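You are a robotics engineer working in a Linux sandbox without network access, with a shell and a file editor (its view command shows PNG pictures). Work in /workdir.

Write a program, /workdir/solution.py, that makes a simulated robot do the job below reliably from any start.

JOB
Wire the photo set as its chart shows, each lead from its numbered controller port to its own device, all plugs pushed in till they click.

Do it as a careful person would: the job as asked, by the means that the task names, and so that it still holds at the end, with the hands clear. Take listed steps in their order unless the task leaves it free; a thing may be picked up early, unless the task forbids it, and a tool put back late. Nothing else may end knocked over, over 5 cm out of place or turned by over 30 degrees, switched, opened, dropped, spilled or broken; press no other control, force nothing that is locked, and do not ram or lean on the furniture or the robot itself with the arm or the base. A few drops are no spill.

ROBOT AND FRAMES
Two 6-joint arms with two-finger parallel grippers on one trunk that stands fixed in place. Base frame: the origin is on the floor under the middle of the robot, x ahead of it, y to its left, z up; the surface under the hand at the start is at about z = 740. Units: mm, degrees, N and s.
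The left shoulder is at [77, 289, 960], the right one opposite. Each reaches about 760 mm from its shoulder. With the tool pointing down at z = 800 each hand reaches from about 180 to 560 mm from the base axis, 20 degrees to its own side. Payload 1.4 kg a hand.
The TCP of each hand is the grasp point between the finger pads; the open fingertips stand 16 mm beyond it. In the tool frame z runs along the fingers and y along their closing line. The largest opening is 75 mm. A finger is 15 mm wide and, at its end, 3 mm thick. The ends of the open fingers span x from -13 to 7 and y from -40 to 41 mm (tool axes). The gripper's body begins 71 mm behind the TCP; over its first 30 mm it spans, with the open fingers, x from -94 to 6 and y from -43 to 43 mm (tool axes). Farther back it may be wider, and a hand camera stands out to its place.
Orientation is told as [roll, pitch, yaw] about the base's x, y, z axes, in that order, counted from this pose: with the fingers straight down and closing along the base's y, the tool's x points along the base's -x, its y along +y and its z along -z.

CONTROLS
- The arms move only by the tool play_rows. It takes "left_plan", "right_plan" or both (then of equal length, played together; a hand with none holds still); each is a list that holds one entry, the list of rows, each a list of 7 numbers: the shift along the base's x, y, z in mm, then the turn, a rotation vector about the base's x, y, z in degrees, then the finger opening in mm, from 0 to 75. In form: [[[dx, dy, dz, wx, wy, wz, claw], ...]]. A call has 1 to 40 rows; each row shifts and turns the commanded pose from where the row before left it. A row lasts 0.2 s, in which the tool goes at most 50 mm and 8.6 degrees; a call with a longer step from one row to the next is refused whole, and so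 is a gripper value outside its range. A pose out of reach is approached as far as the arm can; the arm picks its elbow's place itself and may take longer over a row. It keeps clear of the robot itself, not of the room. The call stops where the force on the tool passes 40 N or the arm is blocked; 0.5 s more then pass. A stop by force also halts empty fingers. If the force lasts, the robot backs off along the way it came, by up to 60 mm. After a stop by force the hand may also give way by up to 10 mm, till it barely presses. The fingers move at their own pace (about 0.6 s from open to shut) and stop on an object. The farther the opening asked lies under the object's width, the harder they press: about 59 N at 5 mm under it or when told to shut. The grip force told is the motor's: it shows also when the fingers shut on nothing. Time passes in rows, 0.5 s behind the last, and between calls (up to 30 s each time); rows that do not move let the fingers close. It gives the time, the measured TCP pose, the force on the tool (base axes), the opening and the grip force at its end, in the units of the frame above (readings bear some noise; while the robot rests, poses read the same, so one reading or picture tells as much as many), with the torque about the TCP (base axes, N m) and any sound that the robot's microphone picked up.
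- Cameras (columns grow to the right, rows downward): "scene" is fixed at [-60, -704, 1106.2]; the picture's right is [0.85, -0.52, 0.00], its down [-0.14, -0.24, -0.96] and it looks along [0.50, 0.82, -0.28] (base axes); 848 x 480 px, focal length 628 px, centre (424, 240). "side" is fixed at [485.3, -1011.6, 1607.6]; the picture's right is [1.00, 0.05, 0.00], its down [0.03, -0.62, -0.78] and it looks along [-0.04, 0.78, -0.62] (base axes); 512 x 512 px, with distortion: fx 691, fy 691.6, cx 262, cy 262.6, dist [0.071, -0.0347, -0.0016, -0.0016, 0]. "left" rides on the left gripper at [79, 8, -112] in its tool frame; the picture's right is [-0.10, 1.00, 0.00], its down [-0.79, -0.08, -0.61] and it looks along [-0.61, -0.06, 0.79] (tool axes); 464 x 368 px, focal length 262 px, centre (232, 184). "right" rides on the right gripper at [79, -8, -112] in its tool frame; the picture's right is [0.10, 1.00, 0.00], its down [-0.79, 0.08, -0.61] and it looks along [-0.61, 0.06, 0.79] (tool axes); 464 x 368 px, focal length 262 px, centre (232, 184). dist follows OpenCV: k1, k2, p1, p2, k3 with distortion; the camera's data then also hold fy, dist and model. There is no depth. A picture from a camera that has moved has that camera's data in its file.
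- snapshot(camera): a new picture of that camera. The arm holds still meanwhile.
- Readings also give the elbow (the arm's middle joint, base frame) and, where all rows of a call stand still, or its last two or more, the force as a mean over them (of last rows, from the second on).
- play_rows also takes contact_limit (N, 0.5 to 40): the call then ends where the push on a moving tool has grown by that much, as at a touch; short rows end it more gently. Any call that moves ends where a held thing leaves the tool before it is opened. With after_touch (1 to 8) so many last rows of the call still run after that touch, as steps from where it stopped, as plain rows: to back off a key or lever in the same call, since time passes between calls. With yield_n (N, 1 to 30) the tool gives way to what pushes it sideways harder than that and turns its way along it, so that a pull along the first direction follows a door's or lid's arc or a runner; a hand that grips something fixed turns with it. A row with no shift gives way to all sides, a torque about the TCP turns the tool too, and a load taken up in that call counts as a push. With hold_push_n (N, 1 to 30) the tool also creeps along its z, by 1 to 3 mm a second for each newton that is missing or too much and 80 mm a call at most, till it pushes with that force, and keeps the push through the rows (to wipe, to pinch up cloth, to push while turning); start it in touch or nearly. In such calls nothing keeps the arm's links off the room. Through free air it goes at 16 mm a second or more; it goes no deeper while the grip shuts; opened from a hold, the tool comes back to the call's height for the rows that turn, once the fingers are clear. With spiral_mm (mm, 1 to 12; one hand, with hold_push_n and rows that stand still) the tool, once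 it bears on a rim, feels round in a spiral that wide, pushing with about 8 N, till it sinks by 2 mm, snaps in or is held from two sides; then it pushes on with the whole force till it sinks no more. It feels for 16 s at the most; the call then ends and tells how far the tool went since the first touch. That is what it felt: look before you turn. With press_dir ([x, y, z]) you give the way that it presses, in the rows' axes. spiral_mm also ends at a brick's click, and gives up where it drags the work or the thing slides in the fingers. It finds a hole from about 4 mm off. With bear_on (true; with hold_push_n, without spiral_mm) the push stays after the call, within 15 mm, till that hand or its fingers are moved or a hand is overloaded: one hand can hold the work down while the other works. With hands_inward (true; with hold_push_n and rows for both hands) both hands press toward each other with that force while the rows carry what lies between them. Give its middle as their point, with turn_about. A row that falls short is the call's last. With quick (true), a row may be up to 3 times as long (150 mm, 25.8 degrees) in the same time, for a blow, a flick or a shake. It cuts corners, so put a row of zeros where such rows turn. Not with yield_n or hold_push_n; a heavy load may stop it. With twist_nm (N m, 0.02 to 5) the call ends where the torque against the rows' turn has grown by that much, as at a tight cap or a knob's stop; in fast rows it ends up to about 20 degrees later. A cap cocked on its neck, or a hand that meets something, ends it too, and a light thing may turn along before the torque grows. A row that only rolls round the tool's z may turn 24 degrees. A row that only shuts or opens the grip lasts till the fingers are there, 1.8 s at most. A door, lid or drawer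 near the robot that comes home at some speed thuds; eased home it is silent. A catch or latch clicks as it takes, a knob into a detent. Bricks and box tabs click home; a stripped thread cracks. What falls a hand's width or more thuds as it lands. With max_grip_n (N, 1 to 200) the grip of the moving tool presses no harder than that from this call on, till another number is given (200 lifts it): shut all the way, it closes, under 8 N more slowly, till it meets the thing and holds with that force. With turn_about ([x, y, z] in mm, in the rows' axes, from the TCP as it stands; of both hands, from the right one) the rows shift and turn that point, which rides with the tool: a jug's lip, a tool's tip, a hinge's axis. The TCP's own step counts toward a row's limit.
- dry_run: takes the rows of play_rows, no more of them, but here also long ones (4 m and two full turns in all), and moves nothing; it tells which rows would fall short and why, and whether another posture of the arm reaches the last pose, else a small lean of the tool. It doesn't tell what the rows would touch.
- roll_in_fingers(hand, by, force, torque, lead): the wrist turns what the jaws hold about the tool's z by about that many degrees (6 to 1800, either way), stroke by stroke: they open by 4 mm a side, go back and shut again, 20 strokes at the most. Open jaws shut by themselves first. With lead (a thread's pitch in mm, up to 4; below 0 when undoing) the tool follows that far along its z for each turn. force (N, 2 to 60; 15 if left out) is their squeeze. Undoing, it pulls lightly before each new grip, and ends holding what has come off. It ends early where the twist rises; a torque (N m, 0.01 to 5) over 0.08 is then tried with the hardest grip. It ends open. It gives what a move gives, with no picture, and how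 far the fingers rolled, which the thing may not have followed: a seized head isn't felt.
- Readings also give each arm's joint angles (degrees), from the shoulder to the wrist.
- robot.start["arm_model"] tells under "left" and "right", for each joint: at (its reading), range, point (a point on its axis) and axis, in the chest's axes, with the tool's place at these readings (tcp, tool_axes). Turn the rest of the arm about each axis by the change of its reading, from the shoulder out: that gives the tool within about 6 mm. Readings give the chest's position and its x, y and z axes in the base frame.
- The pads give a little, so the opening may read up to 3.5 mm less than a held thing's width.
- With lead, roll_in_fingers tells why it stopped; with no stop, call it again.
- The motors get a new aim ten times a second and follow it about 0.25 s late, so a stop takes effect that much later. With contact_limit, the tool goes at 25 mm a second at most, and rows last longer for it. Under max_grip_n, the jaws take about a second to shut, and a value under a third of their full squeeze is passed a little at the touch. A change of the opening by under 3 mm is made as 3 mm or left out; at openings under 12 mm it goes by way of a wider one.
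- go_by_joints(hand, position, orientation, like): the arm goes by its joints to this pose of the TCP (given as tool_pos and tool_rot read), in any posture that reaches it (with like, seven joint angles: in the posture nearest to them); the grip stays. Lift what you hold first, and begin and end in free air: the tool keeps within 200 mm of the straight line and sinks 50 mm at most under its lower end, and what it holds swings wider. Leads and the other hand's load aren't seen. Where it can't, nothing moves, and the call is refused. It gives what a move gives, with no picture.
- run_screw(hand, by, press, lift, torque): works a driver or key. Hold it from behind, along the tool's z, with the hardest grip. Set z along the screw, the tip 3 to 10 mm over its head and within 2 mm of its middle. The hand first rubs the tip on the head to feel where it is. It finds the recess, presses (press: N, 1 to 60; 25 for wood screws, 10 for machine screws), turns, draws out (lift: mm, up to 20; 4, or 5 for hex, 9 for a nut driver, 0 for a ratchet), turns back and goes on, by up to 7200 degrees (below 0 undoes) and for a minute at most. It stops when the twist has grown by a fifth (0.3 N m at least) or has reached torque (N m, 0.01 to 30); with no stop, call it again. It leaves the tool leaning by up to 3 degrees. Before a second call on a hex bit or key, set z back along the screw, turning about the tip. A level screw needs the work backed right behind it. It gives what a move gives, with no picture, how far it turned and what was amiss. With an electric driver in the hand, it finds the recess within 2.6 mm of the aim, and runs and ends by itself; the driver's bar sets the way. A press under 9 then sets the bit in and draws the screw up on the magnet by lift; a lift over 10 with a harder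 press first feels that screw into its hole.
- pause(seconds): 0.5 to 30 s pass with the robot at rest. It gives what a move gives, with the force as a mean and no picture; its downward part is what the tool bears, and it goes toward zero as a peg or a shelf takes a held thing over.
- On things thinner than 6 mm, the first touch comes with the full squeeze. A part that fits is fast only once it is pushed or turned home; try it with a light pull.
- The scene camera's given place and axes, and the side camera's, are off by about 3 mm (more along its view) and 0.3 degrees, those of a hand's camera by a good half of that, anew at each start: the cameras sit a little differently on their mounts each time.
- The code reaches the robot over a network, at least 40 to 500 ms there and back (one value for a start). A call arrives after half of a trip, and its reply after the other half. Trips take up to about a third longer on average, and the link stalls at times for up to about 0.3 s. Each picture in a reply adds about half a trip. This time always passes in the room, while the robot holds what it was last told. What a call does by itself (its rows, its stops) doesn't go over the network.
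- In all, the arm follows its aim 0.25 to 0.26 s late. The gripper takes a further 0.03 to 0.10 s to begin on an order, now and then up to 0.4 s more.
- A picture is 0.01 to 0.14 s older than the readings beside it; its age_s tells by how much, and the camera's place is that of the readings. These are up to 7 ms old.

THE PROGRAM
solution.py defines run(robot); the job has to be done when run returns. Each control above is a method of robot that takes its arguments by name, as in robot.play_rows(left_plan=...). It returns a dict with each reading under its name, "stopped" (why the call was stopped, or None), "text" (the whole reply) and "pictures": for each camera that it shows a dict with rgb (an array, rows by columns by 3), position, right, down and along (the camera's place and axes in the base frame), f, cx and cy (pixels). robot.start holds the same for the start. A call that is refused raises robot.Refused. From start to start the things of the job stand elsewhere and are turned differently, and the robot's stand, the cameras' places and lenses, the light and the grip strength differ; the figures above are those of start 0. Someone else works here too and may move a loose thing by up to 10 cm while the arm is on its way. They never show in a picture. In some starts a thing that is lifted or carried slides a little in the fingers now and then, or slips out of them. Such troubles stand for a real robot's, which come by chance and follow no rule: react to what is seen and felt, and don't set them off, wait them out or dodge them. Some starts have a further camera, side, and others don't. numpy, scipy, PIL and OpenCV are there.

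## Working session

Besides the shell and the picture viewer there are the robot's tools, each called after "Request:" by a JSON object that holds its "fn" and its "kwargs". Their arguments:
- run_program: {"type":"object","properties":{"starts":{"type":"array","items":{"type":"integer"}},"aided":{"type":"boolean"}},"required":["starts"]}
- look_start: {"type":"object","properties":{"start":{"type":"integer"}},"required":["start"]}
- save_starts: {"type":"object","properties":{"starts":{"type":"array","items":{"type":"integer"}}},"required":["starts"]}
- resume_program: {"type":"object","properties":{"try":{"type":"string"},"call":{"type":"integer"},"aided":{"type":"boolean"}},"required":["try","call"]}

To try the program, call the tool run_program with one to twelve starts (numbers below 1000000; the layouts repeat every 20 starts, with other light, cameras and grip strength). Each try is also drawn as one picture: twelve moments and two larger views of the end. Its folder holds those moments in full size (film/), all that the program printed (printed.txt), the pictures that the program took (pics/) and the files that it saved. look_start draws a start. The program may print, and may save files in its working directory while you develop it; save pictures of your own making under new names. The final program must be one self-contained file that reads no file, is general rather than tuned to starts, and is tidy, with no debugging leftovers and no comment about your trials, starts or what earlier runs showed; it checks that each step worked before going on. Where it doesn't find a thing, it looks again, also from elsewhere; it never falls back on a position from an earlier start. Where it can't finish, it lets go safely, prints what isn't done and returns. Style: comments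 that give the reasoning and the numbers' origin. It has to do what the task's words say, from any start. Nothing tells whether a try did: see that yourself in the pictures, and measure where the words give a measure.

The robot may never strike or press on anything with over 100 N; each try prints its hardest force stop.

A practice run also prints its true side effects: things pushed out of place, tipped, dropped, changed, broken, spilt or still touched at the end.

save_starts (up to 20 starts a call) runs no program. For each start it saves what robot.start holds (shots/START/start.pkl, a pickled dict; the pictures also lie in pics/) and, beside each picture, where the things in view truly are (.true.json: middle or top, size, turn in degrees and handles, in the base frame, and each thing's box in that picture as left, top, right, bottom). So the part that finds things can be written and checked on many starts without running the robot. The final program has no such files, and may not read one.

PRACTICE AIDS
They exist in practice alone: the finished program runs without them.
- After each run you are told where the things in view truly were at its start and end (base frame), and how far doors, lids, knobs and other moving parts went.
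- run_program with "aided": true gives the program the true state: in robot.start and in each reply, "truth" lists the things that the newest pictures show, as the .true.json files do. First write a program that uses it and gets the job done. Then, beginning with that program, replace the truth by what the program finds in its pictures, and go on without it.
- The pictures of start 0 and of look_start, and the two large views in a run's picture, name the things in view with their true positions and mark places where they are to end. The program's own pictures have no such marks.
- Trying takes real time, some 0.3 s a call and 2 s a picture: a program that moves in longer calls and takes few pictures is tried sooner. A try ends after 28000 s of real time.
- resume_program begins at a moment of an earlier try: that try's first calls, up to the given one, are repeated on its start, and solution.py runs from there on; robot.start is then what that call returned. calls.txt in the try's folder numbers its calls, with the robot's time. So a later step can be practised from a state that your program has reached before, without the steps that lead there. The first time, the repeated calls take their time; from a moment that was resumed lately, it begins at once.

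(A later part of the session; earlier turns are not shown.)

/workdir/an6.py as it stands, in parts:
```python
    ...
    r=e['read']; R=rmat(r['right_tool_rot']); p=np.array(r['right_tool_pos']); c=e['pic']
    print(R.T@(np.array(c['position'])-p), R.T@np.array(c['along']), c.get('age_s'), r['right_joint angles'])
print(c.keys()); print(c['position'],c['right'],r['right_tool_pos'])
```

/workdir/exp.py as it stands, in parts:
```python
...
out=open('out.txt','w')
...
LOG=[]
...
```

View /workdir/view/a.png

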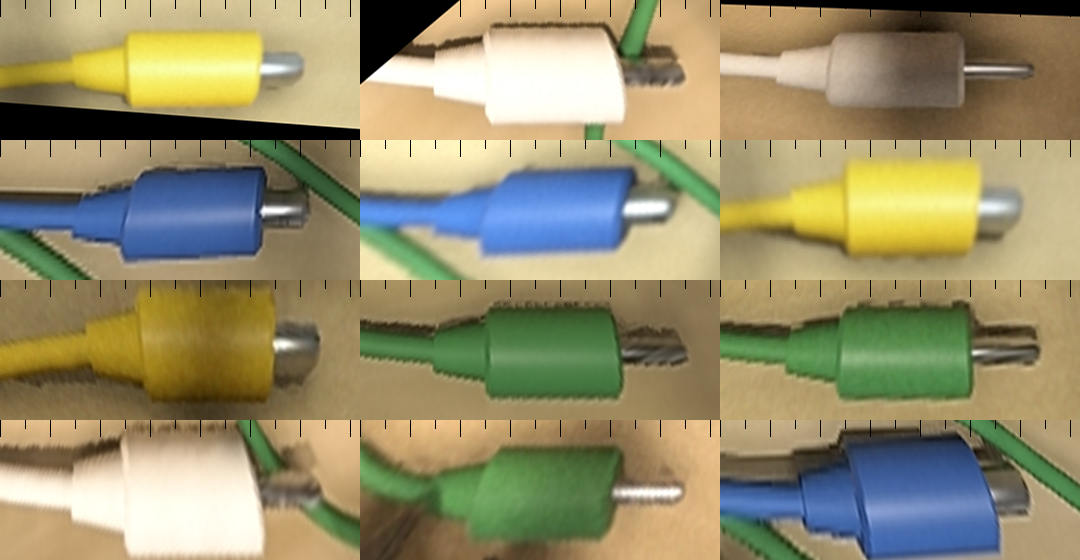

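```bash
cd /workdir; mkdir -p src; cat > src/1_geometry.py <<'E'
"""Wires the photo set: five leads, each from its controller port to its device.

The set is bolted down as one row of boxes, so it serves as the yardstick: it is found in
the fixed cameras, and each arm then calibrates itself on it with its hand camera.  Every
plug is picked off the table with the hand leaning back, felt into its socket, and rocked
home under a growing push till it clicks.

Units: mm, degrees, N.  Unless said otherwise, places are in the set's frame: the base's
axes, with the origin on the table under port 3, on the line of the boxes' front faces.
"""
import itertools
from collections import namedtuple

import cv2
import numpy as np
from scipy.linalg import block_diag

X, Y, Z = np.eye(3)


def turn(vector):
    """Rotation matrix of a rotation vector in degrees."""
    return cv2.Rodrigues(np.radians(np.asarray(vector, float)))[0]


def turn_of(matrix):
    return np.degrees(cv2.Rodrigues(matrix)[0].ravel())


def unit(vectors):
    return vectors / (np.linalg.norm(vectors, axis=-1, keepdims=True) + 1e-9)


def tidy(matrix):
    """The rotation nearest to a matrix of rounded axes."""
    u, _, v = np.linalg.svd(np.asarray(matrix, float))
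    return u @ v


def grid(*ranges):
    return np.stack(np.meshgrid(*ranges, indexing="ij"), -1).reshape(-1, len(ranges))


def span(half, step):
    """Even steps from -half to half, zero among them."""
    return np.arange(-round(half / step), round(half / step) + 1) * float(step)


def wrap(angle):
    return (angle + 180) % 360 - 180


# ---------------------------------------------------------------------------- the set
# Its sizes were measured by fitting boxes to calibrated pictures; good to about 1 mm.

TABLE_HEIGHT = 740.0
Box = namedtuple("Box", "middle axes half pale")


def box(middle, size, roll=0, yaw=0, pale=False):
    return Box(np.array(middle, float), turn(yaw * Z) @ turn(roll * X), np.array(size) / 2, pale)


# Boxes with clean outlines: the cameras are calibrated on these.
LANDMARKS = [
    box((34.5, 348.5, 28.3), (68, 68.6, 56.5)),                  # foot of the back light
    box((62.4, 202.5, 27.5), (123, 127, 55), pale=True),         # turntable
    box((39, 0, 28.3), (78, 199.8, 56.6)),                       # controller
    box((29, -161, 27.7), (58.4, 62.2, 55.4), pale=True),        # timer
    box((34, -257, 28.3), (68.3, 65, 56.5)),                     # foot of the camera
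    box((34, -357.5, 28.3), (68, 68.8, 56.5)),                   # foot of the main light
    box((38.4, 339.9, 177.6), (98, 14.5, 68), 12, -15.8),        # head of the back light
    box((38, -349.6, 177.4), (98, 14.5, 68), -12, 10.1),         # head of the main light
    box((46.3, -264.5, 120), (81.7, 31, 53)),                    # body of the camera
]
OBSTACLES = LANDMARKS + [
    box((48, -232, 120), (42, 36, 42)),                          # lens
    box((62.4, 202.5, 62), (112, 112, 16)),                      # platter
    box((35, 348.5, 100), (12, 12, 90)),                         # the three stems
    box((35, -357.5, 100), (12, 12, 90)),
    box((35, -257, 76), (16, 16, 40)),
]

# The wide sockets take barrel plugs (10 mm pin), the narrow ones jack plugs (14 mm pin).
Socket = namedtuple("Socket", "y wide pale")
SOCKETS = {
    "port 1": Socket(80.7, True, False),
    "port 2": Socket(40.35, True, False),
    "port 3": Socket(0.0, True, False),
    "port 4": Socket(-40.35, False, False),
    "port 5": Socket(-80.7, False, False),
    "back light": Socket(348.5, True, False),
    "turntable": Socket(202.5, True, True),
    "timer": Socket(-161.0, False, True),
    "camera": Socket(-257.0, False, False),
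    "main light": Socket(-357.5, True, False),
}
SOCKET_HEIGHT = 29.3


def mouth(name):
    return np.array([0, SOCKETS[name].y, SOCKET_HEIGHT])


# A plug's body is a cylinder; a plug is told by this cylinder's middle and by its axis,
# which points to the pin.  Behind the body come 10 mm of strain relief.
PLUG_RADIUS, PLUG_HALF = 5.75, 13.0
Plug = namedtuple("Plug", "middle axis score")

# The leads' colours as (log red/green, log blue/green), counted from the table's colour,
# which takes out the light's and the camera's cast.
COLOURS = {
    "yellow": (0.03, -0.69),
    "red": (0.86, 0.20),
    "blue": (-0.41, 0.70),
    "green": (-0.53, -0.17),
    "white": (-0.11, 0.27),
}


def distance_to(points, body):
    """Distance of points from a box; below zero inside it."""
    beyond = np.abs((points - body.middle) @ body.axes) - body.half
    return np.linalg.norm(np.maximum(beyond, 0), axis=-1) + np.minimum(beyond.max(-1), 0)


def behind_set(points, eye):
    """Which points the set hides from an eye.  The boxes are shrunk by their edge radius,
    so that they do not hide their own outlines."""
    hidden = np.zeros(len(points), bool)
    for body in OBSTACLES:
        start, ray = (eye - body.middle) @ body.axes, (points - eye) @ body.axes + 1e-9
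        one, two = (2.5 - body.half - start) / ray, (body.half - 2.5 - start) / ray
        enter, leave = np.minimum(one, two).max(1), np.maximum(one, two).min(1)
        hidden |= (enter < leave) & (enter < 0.995) & (leave > 0)
    return hidden


def set_outline(eye, step=5.0, radius=2.5):
    """The set's outline as seen from an eye: points, outward normals, tangents, paleness."""
    parts = []
    for body in LANDMARKS:
        local_eye = (eye - body.middle) @ body.axes
        for along, signs in itertools.product(range(3), itertools.product((-1, 1), repeat=2)):
            corner = np.insert(np.array(signs, float), along, 0)
            tangent, core = np.eye(3)[along], corner * (body.half - radius)
            normal = unit(np.cross(local_eye - core, tangent))
            normal *= np.sign(normal @ corner)
            if (normal * corner).min() < 0:      # this rounded edge is not on the outline
                continue
            reach = body.half[along] - radius - 1
            run = np.linspace(-reach, reach, max(2, int(2 * reach / step)))[:, None]
            points = (core + radius * normal + run * tangent) @ body.axes.T + body.middle
            rest = np.r_[body.axes @ normal, body.axes @ tangent, body.pale]
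            parts.append(np.c_[points, np.tile(rest, (len(run), 1))])
    rows = np.concatenate(parts)
    rows = rows[~behind_set(rows[:, :3], eye)]
    return rows[:, :3], rows[:, 3:6], rows[:, 6:9], rows[:, 9] > 0


# --------------------------------------------------------------------------- the hand
# A pose is (x, y, z, yaw, roll, tilt): the place of GRIP, the way the hand faces, its lean
# to the side, and its lean back from fingers straight down.

DOWN = np.diag([-1.0, 1.0, -1.0])
# Where a lying plug's axis passes between the pads when the leaning fingertips are on the
# table (tool axes).
GRIP = np.array([-3.0, 0.0, 14.9])
# Cuts through a finger, taken from its outline in pictures: tool z, front x, thickness.
FINGER = [(17, -7, 3), (0, -19, 5), (-14, -35, 8.5), (-31, -55, 15.5), (-42, -75, 20),
          (-48, -98, 23), (-57, -98, 24)]
# The rest of the hand as (low corner, high corner): slide, motor, wrist, camera, its stalk.
PALM = [((-98, -43, -85), (6, 43, -57)), ((-95, -30, -108), (-17, 30, -85)),
        ((-78, -34, -200), (-12, 34, -108)), ((70, -22, -136), (100, 22, -106)),
        ((-12, -12, -127), (70, 12, -115))]


def attitude(yaw, roll, tilt):
    return turn(yaw * Z) @ turn(roll * X) @ turn(-tilt * Y) @ DOWN


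def angles_of(rotation):
    m = rotation @ DOWN
    return np.degrees([np.arctan2(-m[0, 1], m[1, 1]), np.arcsin(m[2, 1]),
                       np.arctan2(m[2, 0], m[2, 2])])


def hand_pieces(gap):
    """The hand as convex pieces of 2 x 2 x 2 corners in tool axes, fingers first."""
    pieces = []
    for side in (-1, 1):
        cuts = [[[(x, side * (gap / 2 + y), z) for y in (0, thick)] for x in (front, 5)]
                for z, front, thick in FINGER]
        pieces += [np.array(pair, float) for pair in zip(cuts, cuts[1:])]
    return pieces + [grid(*zip(low, high)).reshape(2, 2, 2, 3) for low, high in PALM]


def hand_skin(gap):
    """Points at most 8 mm apart all over the hand, counted from GRIP."""
    points = []
    for corners in hand_pieces(gap):
        counts = [int(np.linalg.norm(np.diff(corners, axis=k), axis=-1).max() / 8) + 2
                  for k in range(3)]
        mix = grid(*[np.linspace(0, 1, n) for n in counts])
        mix = mix[((mix == 0) | (mix == 1)).any(1)]
        weights = np.stack([1 - mix, mix], -1)
        points.append(np.einsum("ni,nj,nk,ijkx->nx", *weights.transpose(1, 0, 2), corners))
    return np.concatenate(points) - GRIP


def clearance(pose, skin, bodies=OBSTACLES):
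    """Least distance between the hand at a pose and the set."""
    points = pose[:3] + skin @ attitude(*pose[3:]).T
    middle = points.mean(0)
    near = [body for body in bodies if distance_to(middle, body) < 220]
    return min([distance_to(points, body).min() for body in near] + [100.0])


E
cat > src/2_vision.py <<'E'
# ----------------------------------------------------------------------------- vision

def sample(image, pixels):
    """Bilinear values of an image at any array of pixel places."""
    flat = np.nan_to_num(pixels).reshape(-1, 2).astype(np.float32)
    rows = np.pad(flat, ((0, 1024 - len(flat) % 1024), (0, 0))).reshape(-1, 1024, 2)
    values = cv2.remap(image, rows, None, cv2.INTER_LINEAR, borderMode=cv2.BORDER_REPLICATE)
    shape = image.shape[2:]
    return values.reshape((-1,) + shape)[:len(flat)].reshape(pixels.shape[:-1] + shape)


def ramp(values, low, high):
    return np.clip((values - low) / (high - low), 0, 1)


class View:
    """A picture and the place of its camera."""

    def __init__(self, picture):
        self.place = np.array(picture["position"], float)
        self.axes = tidy([picture["right"], picture["down"], picture["along"]])
        self.focal = np.array([picture["f"], picture.get("fy", picture["f"])])
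        self.centre = np.array([picture["cx"], picture["cy"]]) - 0.5
        self.dist = picture.get("dist")
        # In logarithms a shadow shifts the brightness and leaves the colour alone.  The
        # added 12 and 4 grey levels keep the grain of dark parts small.
        smooth = cv2.GaussianBlur(np.asarray(picture["rgb"], np.float32), (0, 0), 0.7)
        logs, finer = np.log(smooth + 12), np.log(smooth + 4)
        self.tone = np.dstack([logs.mean(2), logs[..., 0] - logs[..., 2]])   # light, warmth
        self.hue = np.dstack([finer[..., 0] - finer[..., 1], finer[..., 2] - finer[..., 1],
                              finer[..., 1]])
        self.free = np.ones(smooth.shape[:2], np.float32)
        self.free[[0, 1, -2, -1]] = self.free[:, [0, 1, -2, -1]] = 0

    def pixels(self, local):
        """Pixel places of points in the camera's axes; far off for those out of its view."""
        flat = local[..., :2] / np.maximum(local[..., 2:], 1)
        square = (flat ** 2).sum(-1, keepdims=True)
        if self.dist is not None:
            k1, k2, p1, p2, k3 = self.dist
            flat = (flat * (1 + square * (k1 + square * (k2 + square * k3))
                            + 2 * (flat @ [p2, p1])[..., None]) + square * [p2, p1])
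        return np.where((square < 2) & (local[..., 2:] > 20),
                        flat * self.focal + self.centre, -1e3)

    def project(self, points):
        return self.pixels((points - self.place) @ self.axes.T)

    def shows(self, pixels):
        return sample(self.free, pixels) > 0.99

    def cover(self, pieces, margin):
        """Marks convex things, given by their corners, as being in the way."""
        mask = np.zeros(self.free.shape, np.uint8)
        for corners in pieces:
            local = (corners.reshape(-1, 3) - self.place) @ self.axes.T
            pixels = local[:, :2] / np.maximum(local[:, 2:], 10) * self.focal + self.centre
            cv2.fillConvexPoly(mask, cv2.convexHull(pixels.round().astype(np.int32)), 1)
        self.free[cv2.dilate(mask, np.ones((2 * margin + 1,) * 2, np.uint8)) > 0] = 0

    def across(self, points, normals, tangents):
        """Pixel places of outline points, and the outline's outward direction there."""
        pixels = self.project(points)
        side = unit(self.project(points + tangents) - pixels) @ [[0, 1], [-1, 0]]
        outward = ((self.project(points + normals) - pixels) * side).sum(-1, keepdims=True)
        return pixels, side * np.sign(outward)

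    # ---- the set

    def edge_votes(self, pixels, sides):
        """For each set of outline pixels, how many lie on an edge of the right direction.
        Edges of over 3 % contrast count alike, so that print does not outvote outlines."""
        blurred = cv2.GaussianBlur(self.tone * np.float32([1, 2.5]), (0, 0), 1.8)
        gx, gy = (cv2.Sobel(blurred, cv2.CV_32F, *order) / 8 for order in ((1, 0), (0, 1)))
        xx, xy, yy = (gx * gx).sum(2), (gx * gy).sum(2), (gy * gy).sum(2)
        field = np.dstack([xx - yy, 2 * xy]) * (self.free / (xx + yy + 0.017 ** 2))[..., None]
        doubled = np.c_[sides[:, 0] ** 2 - sides[:, 1] ** 2, 2 * sides[:, 0] * sides[:, 1]]
        return np.concatenate([(sample(field, part) * doubled).sum((1, 2)) for part in pixels])

    def edge_matches(self, reach):
        """The set's outline against the picture, looked for within reach pixels.
        Gives points, pixel directions, misses in pixels and weights."""
        points, normals, tangents, pale = set_outline(self.place)
        pixels, sides = self.across(points, normals, tangents)
        keep = self.shows(pixels + 3 * sides) & self.shows(pixels - 3 * sides)
        points, pixels, sides, pale = points[keep], pixels[keep], sides[keep], pale[keep]
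        steps = span(reach + 1, 0.5)
        profile = sample(self.tone, pixels[:, None] + sides[:, None] * steps[:, None])
        light, warmth = (profile[:, 2:] - profile[:, :-2]).transpose(2, 0, 1)
        # Going outward, the picture gets lighter at a dark box, and warmer (wood) at both.
        rise = np.where(pale[:, None], 2.5 * warmth + 0.4 * np.abs(light), light + warmth)
        steps, inner = steps[2:-2], rise[:, 1:-1]
        peaks = (inner >= rise[:, :-2]) & (inner >= rise[:, 2:])
        liked = peaks * np.sqrt(np.maximum(inner, 0)) * np.exp(-0.5 * (steps / reach) ** 2)
        best, each = liked.argmax(1), np.arange(len(points))
        before, top, after = (rise[each, best + k] for k in range(3))
        shift = np.clip((before - after) / np.minimum(before - 2 * top + after, -1e-6), -1, 1)
        weight = ramp(top, 0.025, 0.12) * peaks[each, best]
        return points, sides, steps[best] + shift / 4, weight

    def ring_matches(self):
        """Like edge_matches, for the empty sockets within 300 mm (farther ones blur away).
        On dark boxes they show as light rings, on pale boxes as dark dots."""
        found = []
        patch = grid(span(10.5, 0.5), span(10.5, 0.5)).reshape(43, 43, 2) @ [Y, Z]
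        radii = np.linalg.norm(patch[10:-10, 10:-10], axis=-1)
        for name, socket in SOCKETS.items():
            point, ray = mouth(name), mouth(name) - self.place
            pixel = self.project(point)
            if np.linalg.norm(ray) > 300 or unit(ray)[0] < 0.45 or not self.shows(pixel):
                continue
            if socket.pale:
                shape = ramp(radii - (3.1 if socket.wide else 2.1), -0.8, 0.8)
            else:
                shape = np.exp(-((radii - (3.7 if socket.wide else 2.9)) / 0.9) ** 2)
            seen = sample(self.tone, self.project(point + patch))[..., 0]
            likeness = cv2.matchTemplate(seen, shape.astype(np.float32), cv2.TM_CCOEFF_NORMED)
            i, j = np.unravel_index(likeness.argmax(), likeness.shape)
            if likeness[i, j] > 0.55 and 0 < min(i, j) and max(i, j) < len(likeness) - 1:
                top = np.maximum(likeness[i - 1:i + 2, j - 1:j + 2] - 0.7 * likeness[i, j], 0)
                place = (patch[i + 10:i + 13, j + 10:j + 13] * top[..., None]).sum((0, 1))
                miss = self.project(point + place / top.sum()) - pixel
                found += [np.r_[point, side, miss @ side, 1] for side in np.eye(2)]
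        rows = np.array(found).reshape(-1, 7)
        return rows[:, :3], rows[:, 3:5], rows[:, 5], rows[:, 6]

    def match_set(self, reach):
        """Normal equations for a shift and turn of the camera that would lay the set onto
        the picture, and the counts of outline points that fit and that are in view."""
        edges = self.edge_matches(reach)
        # Points of one edge share their errors: about eight of them tell as much as a ring.
        groups = [(*edges[:3], edges[3] / 8)] + [self.ring_matches()] * (reach <= 6)
        points, sides, miss, weight = (np.concatenate(part) for part in zip(*groups))
        slope = np.stack([((self.project(points + 0.1 * axis) - self.project(points))
                           * sides).sum(1) * 10 for axis in (X, Y, Z)], 1)
        rows = -np.c_[slope, np.radians(np.cross(points - self.place, slope))]
        # A match is good to 0.4 px in the picture and 0.5 mm in the model.
        variance = 0.4 ** 2 + 0.5 ** 2 * (slope ** 2).sum(1)
        weight = weight / variance / (1 + miss ** 2 / (2 * variance + (reach / 3) ** 2)) ** 2
        fitting = (edges[3] * (np.abs(edges[2]) < 1.2)).sum()
        return rows.T @ (rows * weight[:, None]), rows.T @ (weight * miss), fitting, len(edges[0])

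    # ---- the plugs

    def table_hue(self):
        """The table's colour and brightness in this picture, or None if it hardly shows."""
        pixels = self.project(grid(np.arange(-230, -10, 6.0), span(500, 6), [0.0]))
        pixels = pixels[self.shows(pixels)]
        return np.median(sample(self.hue, pixels), 0) if len(pixels) > 100 else None

    def likeness(self, colour, table):
        """Per pixel, from 0 to 1: how much it looks like a lead of that colour."""
        hue, aim = self.hue - table.astype(np.float32), np.float32(COLOURS[colour])
        along = hue[..., :2] @ aim / (aim @ aim)
        aside = np.linalg.norm(hue[..., :2] - along[..., None] * aim, axis=-1)
        like = ramp(along, 0.25, 0.75) * ramp(aside - 0.25 * np.linalg.norm(aim), 0.2, 0.05)
        if colour == "white":
            # Black things are as neutral as white ones, and blue is "whiter than white".
            like *= ramp(hue[..., 2], -1.1, -0.5)
            like *= 1 - cv2.dilate(ramp(along, 1.7, 2.1), np.ones((5, 5), np.uint8))
        return like.astype(np.float32)

    def plug_scores(self, like, middle, axis, shifts, width):
        """How well a plug's outline parts its colour from the rest, for shifts of the plug:
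        the mean step in likeness from width pixels inside to as many outside."""
        eye = self.place - middle
        side = unit(np.cross(axis, eye))
        up, front = np.cross(side, axis), np.sign(eye @ axis)
        rows = [np.r_[a * axis + sign * radius * side, sign * side, axis] for sign in (-1, 1)
                for a, radius in [(a, PLUG_RADIUS) for a in span(11, 2.75)]
                + [(-16, 3.4), (-19, 3.0), (-22, 2.6)]]
        # Of each end, half the rim is outline; the strain relief hides the rear one's middle.
        for end, angles in ((1, span(60, 15)), (-1, (-65, -55, -45, 45, 55, 65))):
            for c, s in zip(np.cos(np.radians(angles)), np.sin(np.radians(angles))):
                radial = -end * front * c * up + s * side
                rows.append(np.r_[end * PLUG_HALF * axis + (PLUG_RADIUS - 0.3) * radial,
                                  end * axis, np.cross(axis, radial)])
        points, normals, tangents = np.split(np.array(rows), 3, axis=1)
        sides = width * self.across(middle + points, normals, tangents)[1]
        pixels = self.project(middle + points + shifts[:, None])
        step = sample(like, pixels - sides) - sample(like, pixels + sides)
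        return (step * sample(self.free, pixels - sides)).mean(1)

    def fit_lying(self, like, plug, reach, swing):
        """The best fit of a plug on the table within reach mm and swing degrees of a guess."""
        best = plug
        for reach, swing in ((reach, swing), (reach / 5, swing / 3), (0.6, 1.5)):
            guess, best = best, None
            shifts = grid(span(reach, reach / 6), span(reach, reach / 6), [0.0])
            scale = self.focal[0] / np.linalg.norm(guess.middle - self.place)
            for angle in span(swing, swing / 3):
                axis = turn(angle * Z) @ guess.axis
                width = np.clip(reach * scale / 5, 1.3, 3.0)
                scores = self.plug_scores(like, guess.middle, axis, shifts, width)
                if best is None or scores.max() > best.score:
                    best = Plug(guess.middle + shifts[scores.argmax()], axis, scores.max())
        return best

    def find_lying(self, like):
        """All plugs of a colour that lie on the table, the clearest first."""
        xs, ys = np.arange(-330.0, 5), span(560, 1)
        points = grid(xs, ys, [PLUG_RADIUS])
        plan = sample(like * self.free, self.project(points)).reshape(len(xs), len(ys))
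        spots = grid(span(26, 1), span(26, 1)).reshape(53, 53, 2)
        # Only a plug is thick enough to fill a 7 mm square; that leaves few places to try.
        thick = cv2.blur(plan, (7, 7))
        peaks = (thick > 0.5) & (cv2.blur(plan, (31, 31)) < 0.7)
        heat, ways = np.zeros_like(plan), np.zeros_like(plan)
        for angle in range(0, 180, 15):
            a, b = np.abs(spots @ turn(angle * Z)[:2, :2]).transpose(2, 0, 1)
            body, beside = (a < 12) & (b < 5), (a < 18) & (b > 4) & (b < 12) & ((b > 8) | (a > 15))
            answer = cv2.filter2D(plan, -1, body / body.sum() - beside / beside.sum())
            ways, heat = np.where(answer > heat, angle, ways), np.maximum(heat, answer)
        heat, plugs = heat * peaks, []
        while heat.max() > 0.25 and len(plugs) < 6:
            i, j = np.unravel_index(heat.argmax(), heat.shape)
            heat[max(i - 9, 0):i + 10, max(j - 9, 0):j + 10] = 0
            middle, axis = np.array([xs[i], ys[j], PLUG_RADIUS]), turn(ways[i, j] * Z) @ X
            fits = [self.fit_lying(like, Plug(middle, sign * axis, 0), 6, 15) for sign in (-1, 1)]
            plugs.append(max(fits, key=lambda p: p.score + 0.3 * self.tail(like, p)))
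        plugs.sort(key=lambda plug: -plug.score)
        return [plug for k, plug in enumerate(plugs)
                if all(np.linalg.norm(plug.middle - other.middle) > 10 for other in plugs[:k])]

    def tail(self, like, plug):
        """From 0 to 1: how surely a cable leaves the plug's rear end."""
        ways = np.array([turn(angle * Z) @ plug.axis for angle in span(20, 2.5)])
        points = plug.middle - np.arange(16, 40, 3.0)[:, None, None] * ways
        return sample(like * self.free, self.project(points)).max(1).mean()


def locate_set(pictures):
    """The set's origin in the base frame: the place on the table where its outline gathers
    most votes in the fixed cameras.  It stands square to the robot and within its reach."""
    places = grid(np.arange(420, 640, 3.0), span(240, 3), [TABLE_HEIGHT])
    guess, votes = places.mean(0), 0
    for view in (View(pictures[name]) for name in ("scene", "side") if name in pictures):
        points, normals, tangents, _ = set_outline(view.place - guess, step=8)
        sides = view.across(points + guess, normals, tangents)[1]
        votes = votes + view.edge_votes((view.project(points + part[:, None])
                                         for part in np.array_split(places, 12)), sides)
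    return places[votes.argmax()]


E
cat > src/3_arm.py <<'E'
# ---------------------------------------------------------------------------- the arms

JOINTS = [0, 1, 3, 4, 5, 6]          # the readings list seven; the third does not move
# Joint stiffness in N m / rad, from pushes against the table.  At the fingertips that is
# only about 0.2 N / mm, so pushes have to be commanded as joint offsets.
STIFFNESS = np.array([80.0, 80, 80, 15, 10, 10])
# Friction stops a joint this many degrees short of its command, going up and going down.
LAG = np.array([[0.4, 1.25, 0.7, 1.1, 1.15, 0.95], [-0.4, -1.25, -1.3, -1.2, -0.8, -0.95]])
# Gravity does not load the first joint, so its link trails the motor by the gear's play.
PLAY = 0.23
# What the calibration finds, and how far off it may be at first: the joints' zeros, the
# play and the sag per N m, the camera's seat (shift, turn), and the set's origin.
ZERO, SAG, SEAT, ORIGIN = slice(0, 6), slice(6, 12), slice(12, 18), slice(18, 21)
SPREAD = np.r_[[2.0] * 6, 0.08, 0.1, 0.15, 0.3, 0.5, 0.5, [1.5] * 3, [0.2] * 3, 7, 7, 2]
# What that leaves unexplained in any one posture, per joint.
LOCAL_SPREAD = np.array([0.15, 0.1, 0.12, 0.2, 0.25, 0.25])


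class Arm:
    """One arm, steered by the true angles of its links ("links") rather than by its
    motors' readings ("motors"), which are off by up to 4 degrees."""

    def __init__(self, robot, side, origin):
        self.robot, self.side, self.reply = robot, side, robot.start
        model, chest = robot.start["arm_model"][side], np.array(robot.start["chest position"])
        self.at = np.array(model["at"])[JOINTS]
        self.limits = np.array(model["range"])[JOINTS].T
        self.points = np.array(model["point"])[JOINTS] + chest
        self.axes = unit(np.array(model["axis"])[JOINTS])
        self.tcp, self.tool = model["tcp"] + chest, tidy(model["tool_axes"]).T
        self.cal = np.zeros(len(SPREAD))
        self.cal[SAG.start], self.cal[ORIGIN] = -PLAY, origin
        self.cov, self.local = np.diag(SPREAD ** 2), np.zeros(6)
        self.motors, self.play, self.lag = self.at, 0.0, LAG.copy()
        self.gap = self.reply[side + "_finger_gap"]
        self.read(self.reply)
        self.command = self.motors
        place, rotation = self.chain(self.motors)[:2]
        view = View(robot.start["pictures"][side])
        self.seat = rotation.T @ (view.place - place), rotation.T @ view.axes.T

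    # ---- kinematics

    def chain(self, angles, point=np.zeros(3)):
        """For joint angles: a tool point's place in the base frame, the tool's axes, the
        point's Jacobian (mm and degrees per degree), and gravity's torque on the joints."""
        rotation, shift, pivots, axes = np.eye(3), np.zeros(3), np.zeros((6, 3)), np.zeros((6, 3))
        for j in range(6):
            pivots[j], axes[j] = rotation @ self.points[j] + shift, rotation @ self.axes[j]
            step = turn(axes[j] * (angles[j] - self.at[j]))
            rotation, shift = step @ rotation, step @ (shift - pivots[j]) + pivots[j]
        tcp, tool = rotation @ self.tcp + shift, rotation @ self.tool
        place = tcp + tool @ point
        # Rough weights (N) of the links will do, since the sag per N m is calibrated.
        middles = np.array([(pivots[1] + pivots[2]) / 2, (pivots[2] + pivots[3]) / 2,
                            pivots[4], pivots[5], tcp + tool @ [-35, 0, -95]])
        carried = np.triu(np.tile([12.0, 9, 4, 4, 7], (6, 1)), -1)
        levers = carried @ middles - carried.sum(1)[:, None] * pivots
        torque = (levers[:, 0] * axes[:, 1] - levers[:, 1] * axes[:, 0]) / 1000
        return place, tool, np.c_[np.radians(np.cross(axes, place - pivots)), axes].T, torque

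    def solve(self, place, rotation, angles, point=np.zeros(3)):
        """Joint angles near the given ones for a pose in the base frame, or None."""
        for _ in range(30):
            at, tool, jacobian, _ = self.chain(angles, point)
            miss = np.r_[place - at, turn_of(rotation @ tool.T)]
            if np.abs(miss).max() < 0.005:
                return angles
            step = np.linalg.solve(jacobian.T @ jacobian + 1e-4 * np.eye(6), jacobian.T @ miss)
            angles = angles + step * min(1, 15 / np.abs(step).max())
        return None

    def load(self, angles, play):
        return np.r_[play, self.chain(angles)[3][1:]]

    def offsets(self, angles, play):
        return self.cal[ZERO] + self.cal[SAG] * self.load(angles, play) + self.local

    def links(self):
        return self.motors + self.offsets(self.motors, self.play)

    def frame(self):
        """The true place of GRIP and the tool's true axes."""
        place, rotation = self.chain(self.links(), GRIP)[:2]
        return place - self.cal[ORIGIN], rotation

    def pose(self):
        place, rotation = self.frame()
        return np.r_[place, angles_of(rotation)]

    def links_for(self, pose, near=None):
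        """Link angles for a pose, or None where a joint would come within 3 degrees of its
        limit.  Without near, it starts from a plain posture that faces the place."""
        place = pose[:3] + self.cal[ORIGIN]
        if near is None:
            away = place - self.points[0]
            bearing = np.degrees(np.arctan2(away[1], away[0]))
            near = np.array([bearing, 40, 95, 30, 90, wrap(bearing - pose[3])])
        links = self.solve(place, attitude(*pose[3:]), near, GRIP)
        if links is None:
            return None
        motors = links - self.offsets(links, 0)
        return links if (self.limits[0] + 3 < motors).all() and (motors < self.limits[1] - 3).all() else None

    # ---- moving

    def track(self, motors):
        self.play = float(np.clip(self.play + (motors[0] - self.motors[0]) / PLAY, -1, 1))
        self.motors = motors

    def read(self, reply):
        """Takes the motors' angles from the tool's pose, which is told more finely."""
        roll, pitch, yaw = reply[self.side + "_tool_rot"]
        rotation = turn(yaw * Z) @ turn(pitch * Y) @ turn(roll * X) @ DOWN
        rough = np.array(reply[self.side + "_joint angles"])[JOINTS]
        fine = self.solve(np.array(reply[self.side + "_tool_pos"]), rotation, rough)
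        self.reply = reply
        self.track(rough if fine is None else fine)

    def send(self, commands):
        """Plays joint commands, one to a row.  Tells what was heard; a stop ends it."""
        rows, (place, rotation) = [], self.chain(self.command)[:2]
        for command in commands:
            new_place, new_rotation = self.chain(command)[:2]
            step = np.r_[new_place - place, turn_of(new_rotation @ rotation.T)]
            parts = int(max(np.linalg.norm(step[:3]) / 48, np.linalg.norm(step[3:]) / 8.3)) + 1
            rows += [(step / parts).tolist() + [float(self.gap)]] * parts
            place, rotation = new_place, new_rotation
        self.command, heard = commands[-1], ""
        for first in range(0, len(rows), 40):
            self.read(self.robot.play_rows(**{self.side + "_plan": [rows[first:first + 40]]}))
            heard += str(self.reply.get("heard") or "")
            if self.reply["stopped"]:            # the robot then drops its command
                trace("STOPPED", self.reply["stopped"])
                self.command = self.motors
                break
        return heard

    def yielding(self, links, force, point):
        """Joint offsets that make a tool point, if it is held back, push with a force."""
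        torque = np.degrees(self.chain(links, point)[2][:3]).T @ force / 1000
        return np.degrees(torque / STIFFNESS)

    def path(self, poses, step):
        """Link angles along straight lines through poses, or None if out of reach."""
        start, links, path = self.pose(), self.links(), []
        for pose in poses:
            change = pose - start
            count = int(max(np.linalg.norm(change[:3]) / step, np.linalg.norm(change[3:]) / 6)) + 1
            for k in range(1, count + 1):
                links = self.links_for(start + change * k / count, links)
                if links is None:
                    return None
                path.append(links)
            start = pose
        return path

    def follow(self, path, force=None, point=GRIP):
        """Moves through link angles.  Each joint is commanded ahead by its lag in the way
        that it goes.  A force is built up over the path's last three rows."""
        held, lag, play = self.links(), self.lag.mean(0), self.play
        commands, run = [], np.zeros(6)
        for k, links in enumerate(path):
            change = np.where(np.abs(links - held) > 0.12, links - held, 0)
            run = np.where(change * run < 0, 0, run) + change
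            lag = np.where(change > 0, self.lag[0], np.where(change < 0, self.lag[1], lag))
            held, play = held + change, np.sign(change[0]) or play
            motors = held - self.offsets(held - self.cal[ZERO], play)
            commands.append(motors + lag)
            if force is not None:
                commands[-1] += self.yielding(links, force * ramp(k - len(path), -4, -1), point)
        self.send(commands)
        if abs(run[0]) > 1 and not self.reply["stopped"]:
            self.play = play
        if force is None and not self.reply["stopped"]:
            # Friction differs from arm to arm, and a lead tugs: keep learning the lag.
            short = np.clip(motors - self.motors, -0.5, 0.5) * 0.3
            self.lag += np.array([run > 1, run < -1]) * short
            self.lag = np.clip(self.lag, LAG - 0.7, LAG + 0.7)
        return not self.reply["stopped"]

    def move(self, *poses, step=20.0, force=None, point=GRIP):
        """Moves in straight lines, step mm to a row.  Tells whether it could."""
        path = self.path(poses, step)
        done = path is not None and self.follow(path, force, point)
        trace("  move", self.side, poses[-1], "miss", self.pose() - poses[-1], "" if done else "FAILED")
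        return done

    def travel(self, goal, step=25.0):
        """Goes to a pose by the first of some ways that keeps 15 mm off the set (or what the
        ends allow): straight, or drawn back from the row, or also raised and upright."""
        start, skin = self.pose(), hand_skin(max(self.gap, 12))
        goal = np.r_[goal[:3], wrap(goal[3]), goal[4:]]
        room = min(15, clearance(start, skin) - 1, clearance(goal, skin) - 1)
        self.local = np.zeros(6)
        for back, height, lean in ((0, 0, 1), (-80, 0, 1), (-140, 0, 1), (-170, 130, 0.3)):
            ways = [np.r_[min(p[0], back), p[1], max(p[2], height), p[3], p[4:] * lean]
                    for p in (start, goal)]
            for via in ([[]] if back == 0 else [ways[:1], ways[1:], ways]):
                path = self.path(via + [goal], step)
                if path is not None and all(self.room_at(links, skin) > room for links in path):
                    done = self.follow(path)
                    trace("  travel", self.side, goal, len(via), "miss", self.pose() - goal)
                    return done
        trace("  NO WAY", start, goal)
        return False

    def room_at(self, links, skin):
        place, rotation = self.chain(links, GRIP)[:2]
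        return clearance(np.r_[place - self.cal[ORIGIN], angles_of(rotation)], skin)

    def grip(self, gap):
        """Sets the opening, waits for the fingers, and tells where they stopped."""
        self.gap = gap
        self.send([self.command])
        return self.opening()

    def opening(self):
        return self.reply[self.side + "_finger_gap"]

    # ---- looking

    def snap(self):
        """A picture by the hand camera, its own hand marked, placed by the calibration."""
        view = View(self.robot.snapshot(camera=self.side)["pictures"][self.side])
        rotation = view.axes.T @ self.seat[1].T
        place = view.place - rotation @ self.seat[0]
        motors = self.solve(place, rotation, self.motors)      # it may have crept since
        self.track(self.motors if motors is None else motors)
        view.motors, view.load = self.motors, self.load(self.motors, self.play)
        view.cover([place + piece @ rotation.T for piece in hand_pieces(self.opening())[:-3]], 4)
        self.aim(view, self.cal, self.local)
        return view

    def aim(self, view, cal, local):
        """Places a view's camera by a calibration.  Gives the change of its place and axes
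        with each number of cal and local."""
        links = view.motors + cal[ZERO] + cal[SAG] * view.load + local
        place, rotation, jacobian, _ = self.chain(links, self.seat[0] + cal[SEAT][:3])
        view.place = place - cal[ORIGIN]
        view.axes = (rotation @ turn(cal[SEAT][3:]) @ self.seat[1]).T
        return np.c_[jacobian, jacobian * view.load, block_diag(rotation, rotation),
                     -np.eye(6, 3), jacobian]

    def fit(self, views, reaches, cal):
        """Refines a calibration till the set lies on the views, searching ever more narrowly.
        Gives it, its covariance, the views' own joint offsets, and their counts of fit."""
        size = len(cal)
        prior = block_diag(np.linalg.inv(self.cov), *[np.diag(LOCAL_SPREAD ** -2)] * len(views))
        mean, state = (np.r_[start, np.zeros(6 * len(views))] for start in (self.cal, cal))
        for reach in reaches:
            matrix, pull, counts = prior.copy(), prior @ (mean - state), []
            for k, view in enumerate(views):
                part = np.r_[:size, size + 6 * k:size + 6 * k + 6]
                slopes = self.aim(view, state[:size], state[part[size:]])
                own_matrix, own_pull, *count = view.match_set(reach)
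                matrix[np.ix_(part, part)] += slopes.T @ own_matrix @ slopes
                pull[part] += slopes.T @ own_pull
                counts.append(count)
            state = state + np.linalg.solve(matrix, pull)
        return (state[:size], np.linalg.inv(matrix)[:size, :size], state[size:].reshape(-1, 6),
                np.array(counts))

    def first_guess(self, view):
        """A rough calibration from one view: the best turn of the hand, up to 8 degrees."""
        slopes = self.aim(view, self.cal, np.zeros(6))[:, :len(self.cal)]
        points, normals, tangents, _ = set_outline(view.place, step=8)
        pixels, sides = view.across(points, normals, tangents)
        keep = (np.abs(pixels - view.centre) < view.centre + 40).all(1)
        turns = grid(span(8, 0.7), span(8, 0.7), span(7, 1.4)) @ view.axes
        rotations = np.array([turn(vector) for vector in turns])
        pivot = view.place + 137 * view.axes[2]               # about the fingertips
        places = pivot + rotations @ (view.place - pivot)
        local = (points[keep] - places[:, None]) @ rotations @ view.axes.T
        best = view.edge_votes([view.pixels(local)], sides[keep]).argmax()
        doubt = slopes @ self.cov @ slopes.T + np.diag([10.0, 10, 10, 1, 1, 1]) ** 2
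        change = np.r_[places[best] - view.place, turns[best]]
        return self.cal + self.cov @ slopes.T @ np.linalg.solve(doubt, change)

    def calibrate(self, views):
        """The first calibration.  Each view gives a guess; the one that leads to the best fit
        of all views wins.  Tells whether the set was really seen."""
        results = []
        for view in views:
            guess = self.fit([view], (14, 10, 8, 6, 4), self.first_guess(view))[0]
            results.append(self.fit(views, (14, 12, 10, 8, 6, 4, 3, 2), guess))
            trace("  cal", (results[-1][3][:, 0] / np.maximum(results[-1][3][:, 1], 1)).round(2).tolist())
        cal, cov, locals_, counts = max(results, key=lambda result: result[3][:, 0].sum())
        if counts[:, 0].sum() < 0.5 * counts[:, 1].sum() + 50:
            return False
        self.cal, self.cov = cal, cov
        for view, local in zip(views, locals_):
            self.aim(view, cal, local)
        return True

    def look(self):
        """A picture that also corrects the calibration, if enough of the set fits in it."""
        view = self.snap()
        cal, cov, locals_, counts = self.fit([view], (9, 7, 5, 4, 3, 2), self.cal)
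        before = self.pose()
        if counts[0, 0] > 0.4 * counts[0, 1] + 8:
            self.cal, self.cov, self.local = cal, cov, locals_[0]
        self.aim(view, self.cal, self.local)
        trace("  look", counts[0], "rings", len(view.ring_matches()[0]) // 2, "shift", self.pose() - before, view=view, arm=self)
        return view


E
cat > dev.py <<'E'
import numpy as np, pickle, sys, time
np.set_printoptions(precision=1,suppress=True,linewidth=220)
OUT=None; ROB=None; LOG=[]
def trace(*a,view=None,arm=None,**kw):
    global OUT
    if OUT is None: OUT=open('out.txt','w') if ROB else sys.stdout
    pre=f'{ROB.t:.0f}/{ROB.n}' if ROB else ''
    if view is not None and ROB:
        LOG[-1].update(place=view.place.copy(),axes=view.axes.copy(),cal=arm.cal.copy(),frame=arm.frame(),gap=arm.opening()); pre+=f' #{len(LOG)-1}'
    if ROB and LOG: LOG[-1].update(kw)
    print(pre,*[round(float(x),2) if isinstance(x,(float,np.floating)) else x for x in a],file=OUT,flush=True)
class Wrap:
    def __init__(s,r): s.r=r; s.start=r.start; s.Refused=r.Refused; s.t=0; s.n=0; s.truth=r.start.get('truth'); s.last={}
    def __getattr__(s,name):
        def f(**kw):
            r=getattr(s.r,name)(**kw); s.n+=1; s.t=r.get('t',s.t)
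            if name=='snapshot':
                s.truth=r.get('truth'); c=kw['camera']; LOG.append(dict(cam=c,pic=r['pictures'][c],truth=s.truth,read=s.last,n=s.n))
            else: s.last={k:v for k,v in r.items() if k not in('pictures','truth','text')}
            return r
        return f
def true_plug(colour,origin,near):
    """truth in the set frame: body middle, heading, tilt"""
    if not ROB or not ROB.truth: return None
    o=np.array([541.5 if origin[0]>517 else 491.5,min((-130,-80,-30,20,70),key=lambda v:abs(v-origin[1])),740]); out=[]
    for t in ROB.truth:
        if t['name']==colour+' plug':
            a=np.radians(t['yaw']+90); d=np.array([np.cos(a),np.sin(a),0]); c=np.array(t['centre'])-o-d*(2 if t['size'][2]>48 else 0); out.append(np.r_[c,(t['yaw']+270)%360-180,t['tilt']-90])
    return min(out,key=lambda v:np.linalg.norm(v[:3]-near)) if out else None
def main(run,robot):
    global ROB
    ROB=Wrap(robot); t0=time.time()
    try: run(ROB)
    finally:
        trace('END real',round(time.time()-t0),'cpu',round(time.process_time())); pickle.dump(dict(start=robot.start,log=LOG),open('log.pkl','wb'))
E
cat > build.py <<'E'
"""build.py [final]: joins src/*.py; dev build keeps the trace lines"""
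import glob,sys,re
s=''.join(open(f).read() for f in sorted(glob.glob('/workdir/src/*.py')))
open('/workdir/sol.py','w').write(s.replace('\nX, Y, Z = np.eye(3)','import sys; sys.path.insert(0,"/workdir"); from dev import trace, true_plug\nX, Y, Z = np.eye(3)',1))
if sys.argv[1:]==['final']:
    open('/workdir/solution.py','w').write(''.join(l for l in s.splitlines(True) if not l.strip().startswith('trace(')))
else:
    open('/workdir/solution.py','w').write(open('/workdir/sol.py').read()+'\n_run=run\ndef run(robot):\n    import dev\n'+''.join('    '+a+'\n' for a in sys.argv[1:])+'    dev.main(_run,robot)\n')
E
python build.py; cat > t1.py <<'E'
from sol import *
import pickle,time
L=pickle.load(open('lay.pkl','rb'))
class Fake: pass
for s in range(20):
    st=pickle.load(open(f'shots/{s}/start.pkl','rb')); t=time.time()
    o=locate_set(st['pictures']); o2=locate_set({'scene':st['pictures']['scene']}); print(s,o[:2]-L[s]['o'],o2[:2]-L[s]['o'],round(time.time()-t,1),[k for k in st['pictures'] if 'dist' in st['pictures'][k]])
E
python t1.py
```

```text
0 [-2.  0.] [1. 0.] 1.1 ['side']
1 [0. 0.] [0. 0.] 1.2 ['side']
2 [-5.  3.] [-2.  6.] 1.2 ['side']
3 [-2.  2.] [-2.  5.] 1.2 ['side']
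4 [-6.  4.] [ 0. 10.] 1.2 ['side']
5 [ 3. -2.] [3. 1.] 1.1 ['side']
6 [1. 3.] [10.  9.] 1.2 ['side']
7 [1. 5.] [4. 8.] 1.3 ['side']
8 [ 3. -1.] [ 12. -16.] 1.2 ['side']
9 [-2.  2.] [1. 5.] 1.1 ['side']
10 [1. 0.] [4. 3.] 1.1 ['side']
11 [-2.  1.] [-2. -2.] 1.2 ['side']
12 [1. 5.] [4. 5.] 1.2 ['side']
13 [  0. -10.] [ -3. -10.] 1.2 ['side']
14 [ 1. -3.] [7. 9.] 1.2 ['side']
15 [0. 3.] [3. 6.] 1.1 ['side']
16 [1. 8.] [ 7. 14.] 1.2 ['side']
17 [-5.  6.] [-2.  3.] 1.2 ['side']
18 [1. 1.] [7. 4.] 1.1 ['side']
19 [ 0. -1.] [0. 2.] 1.1 ['side']
```

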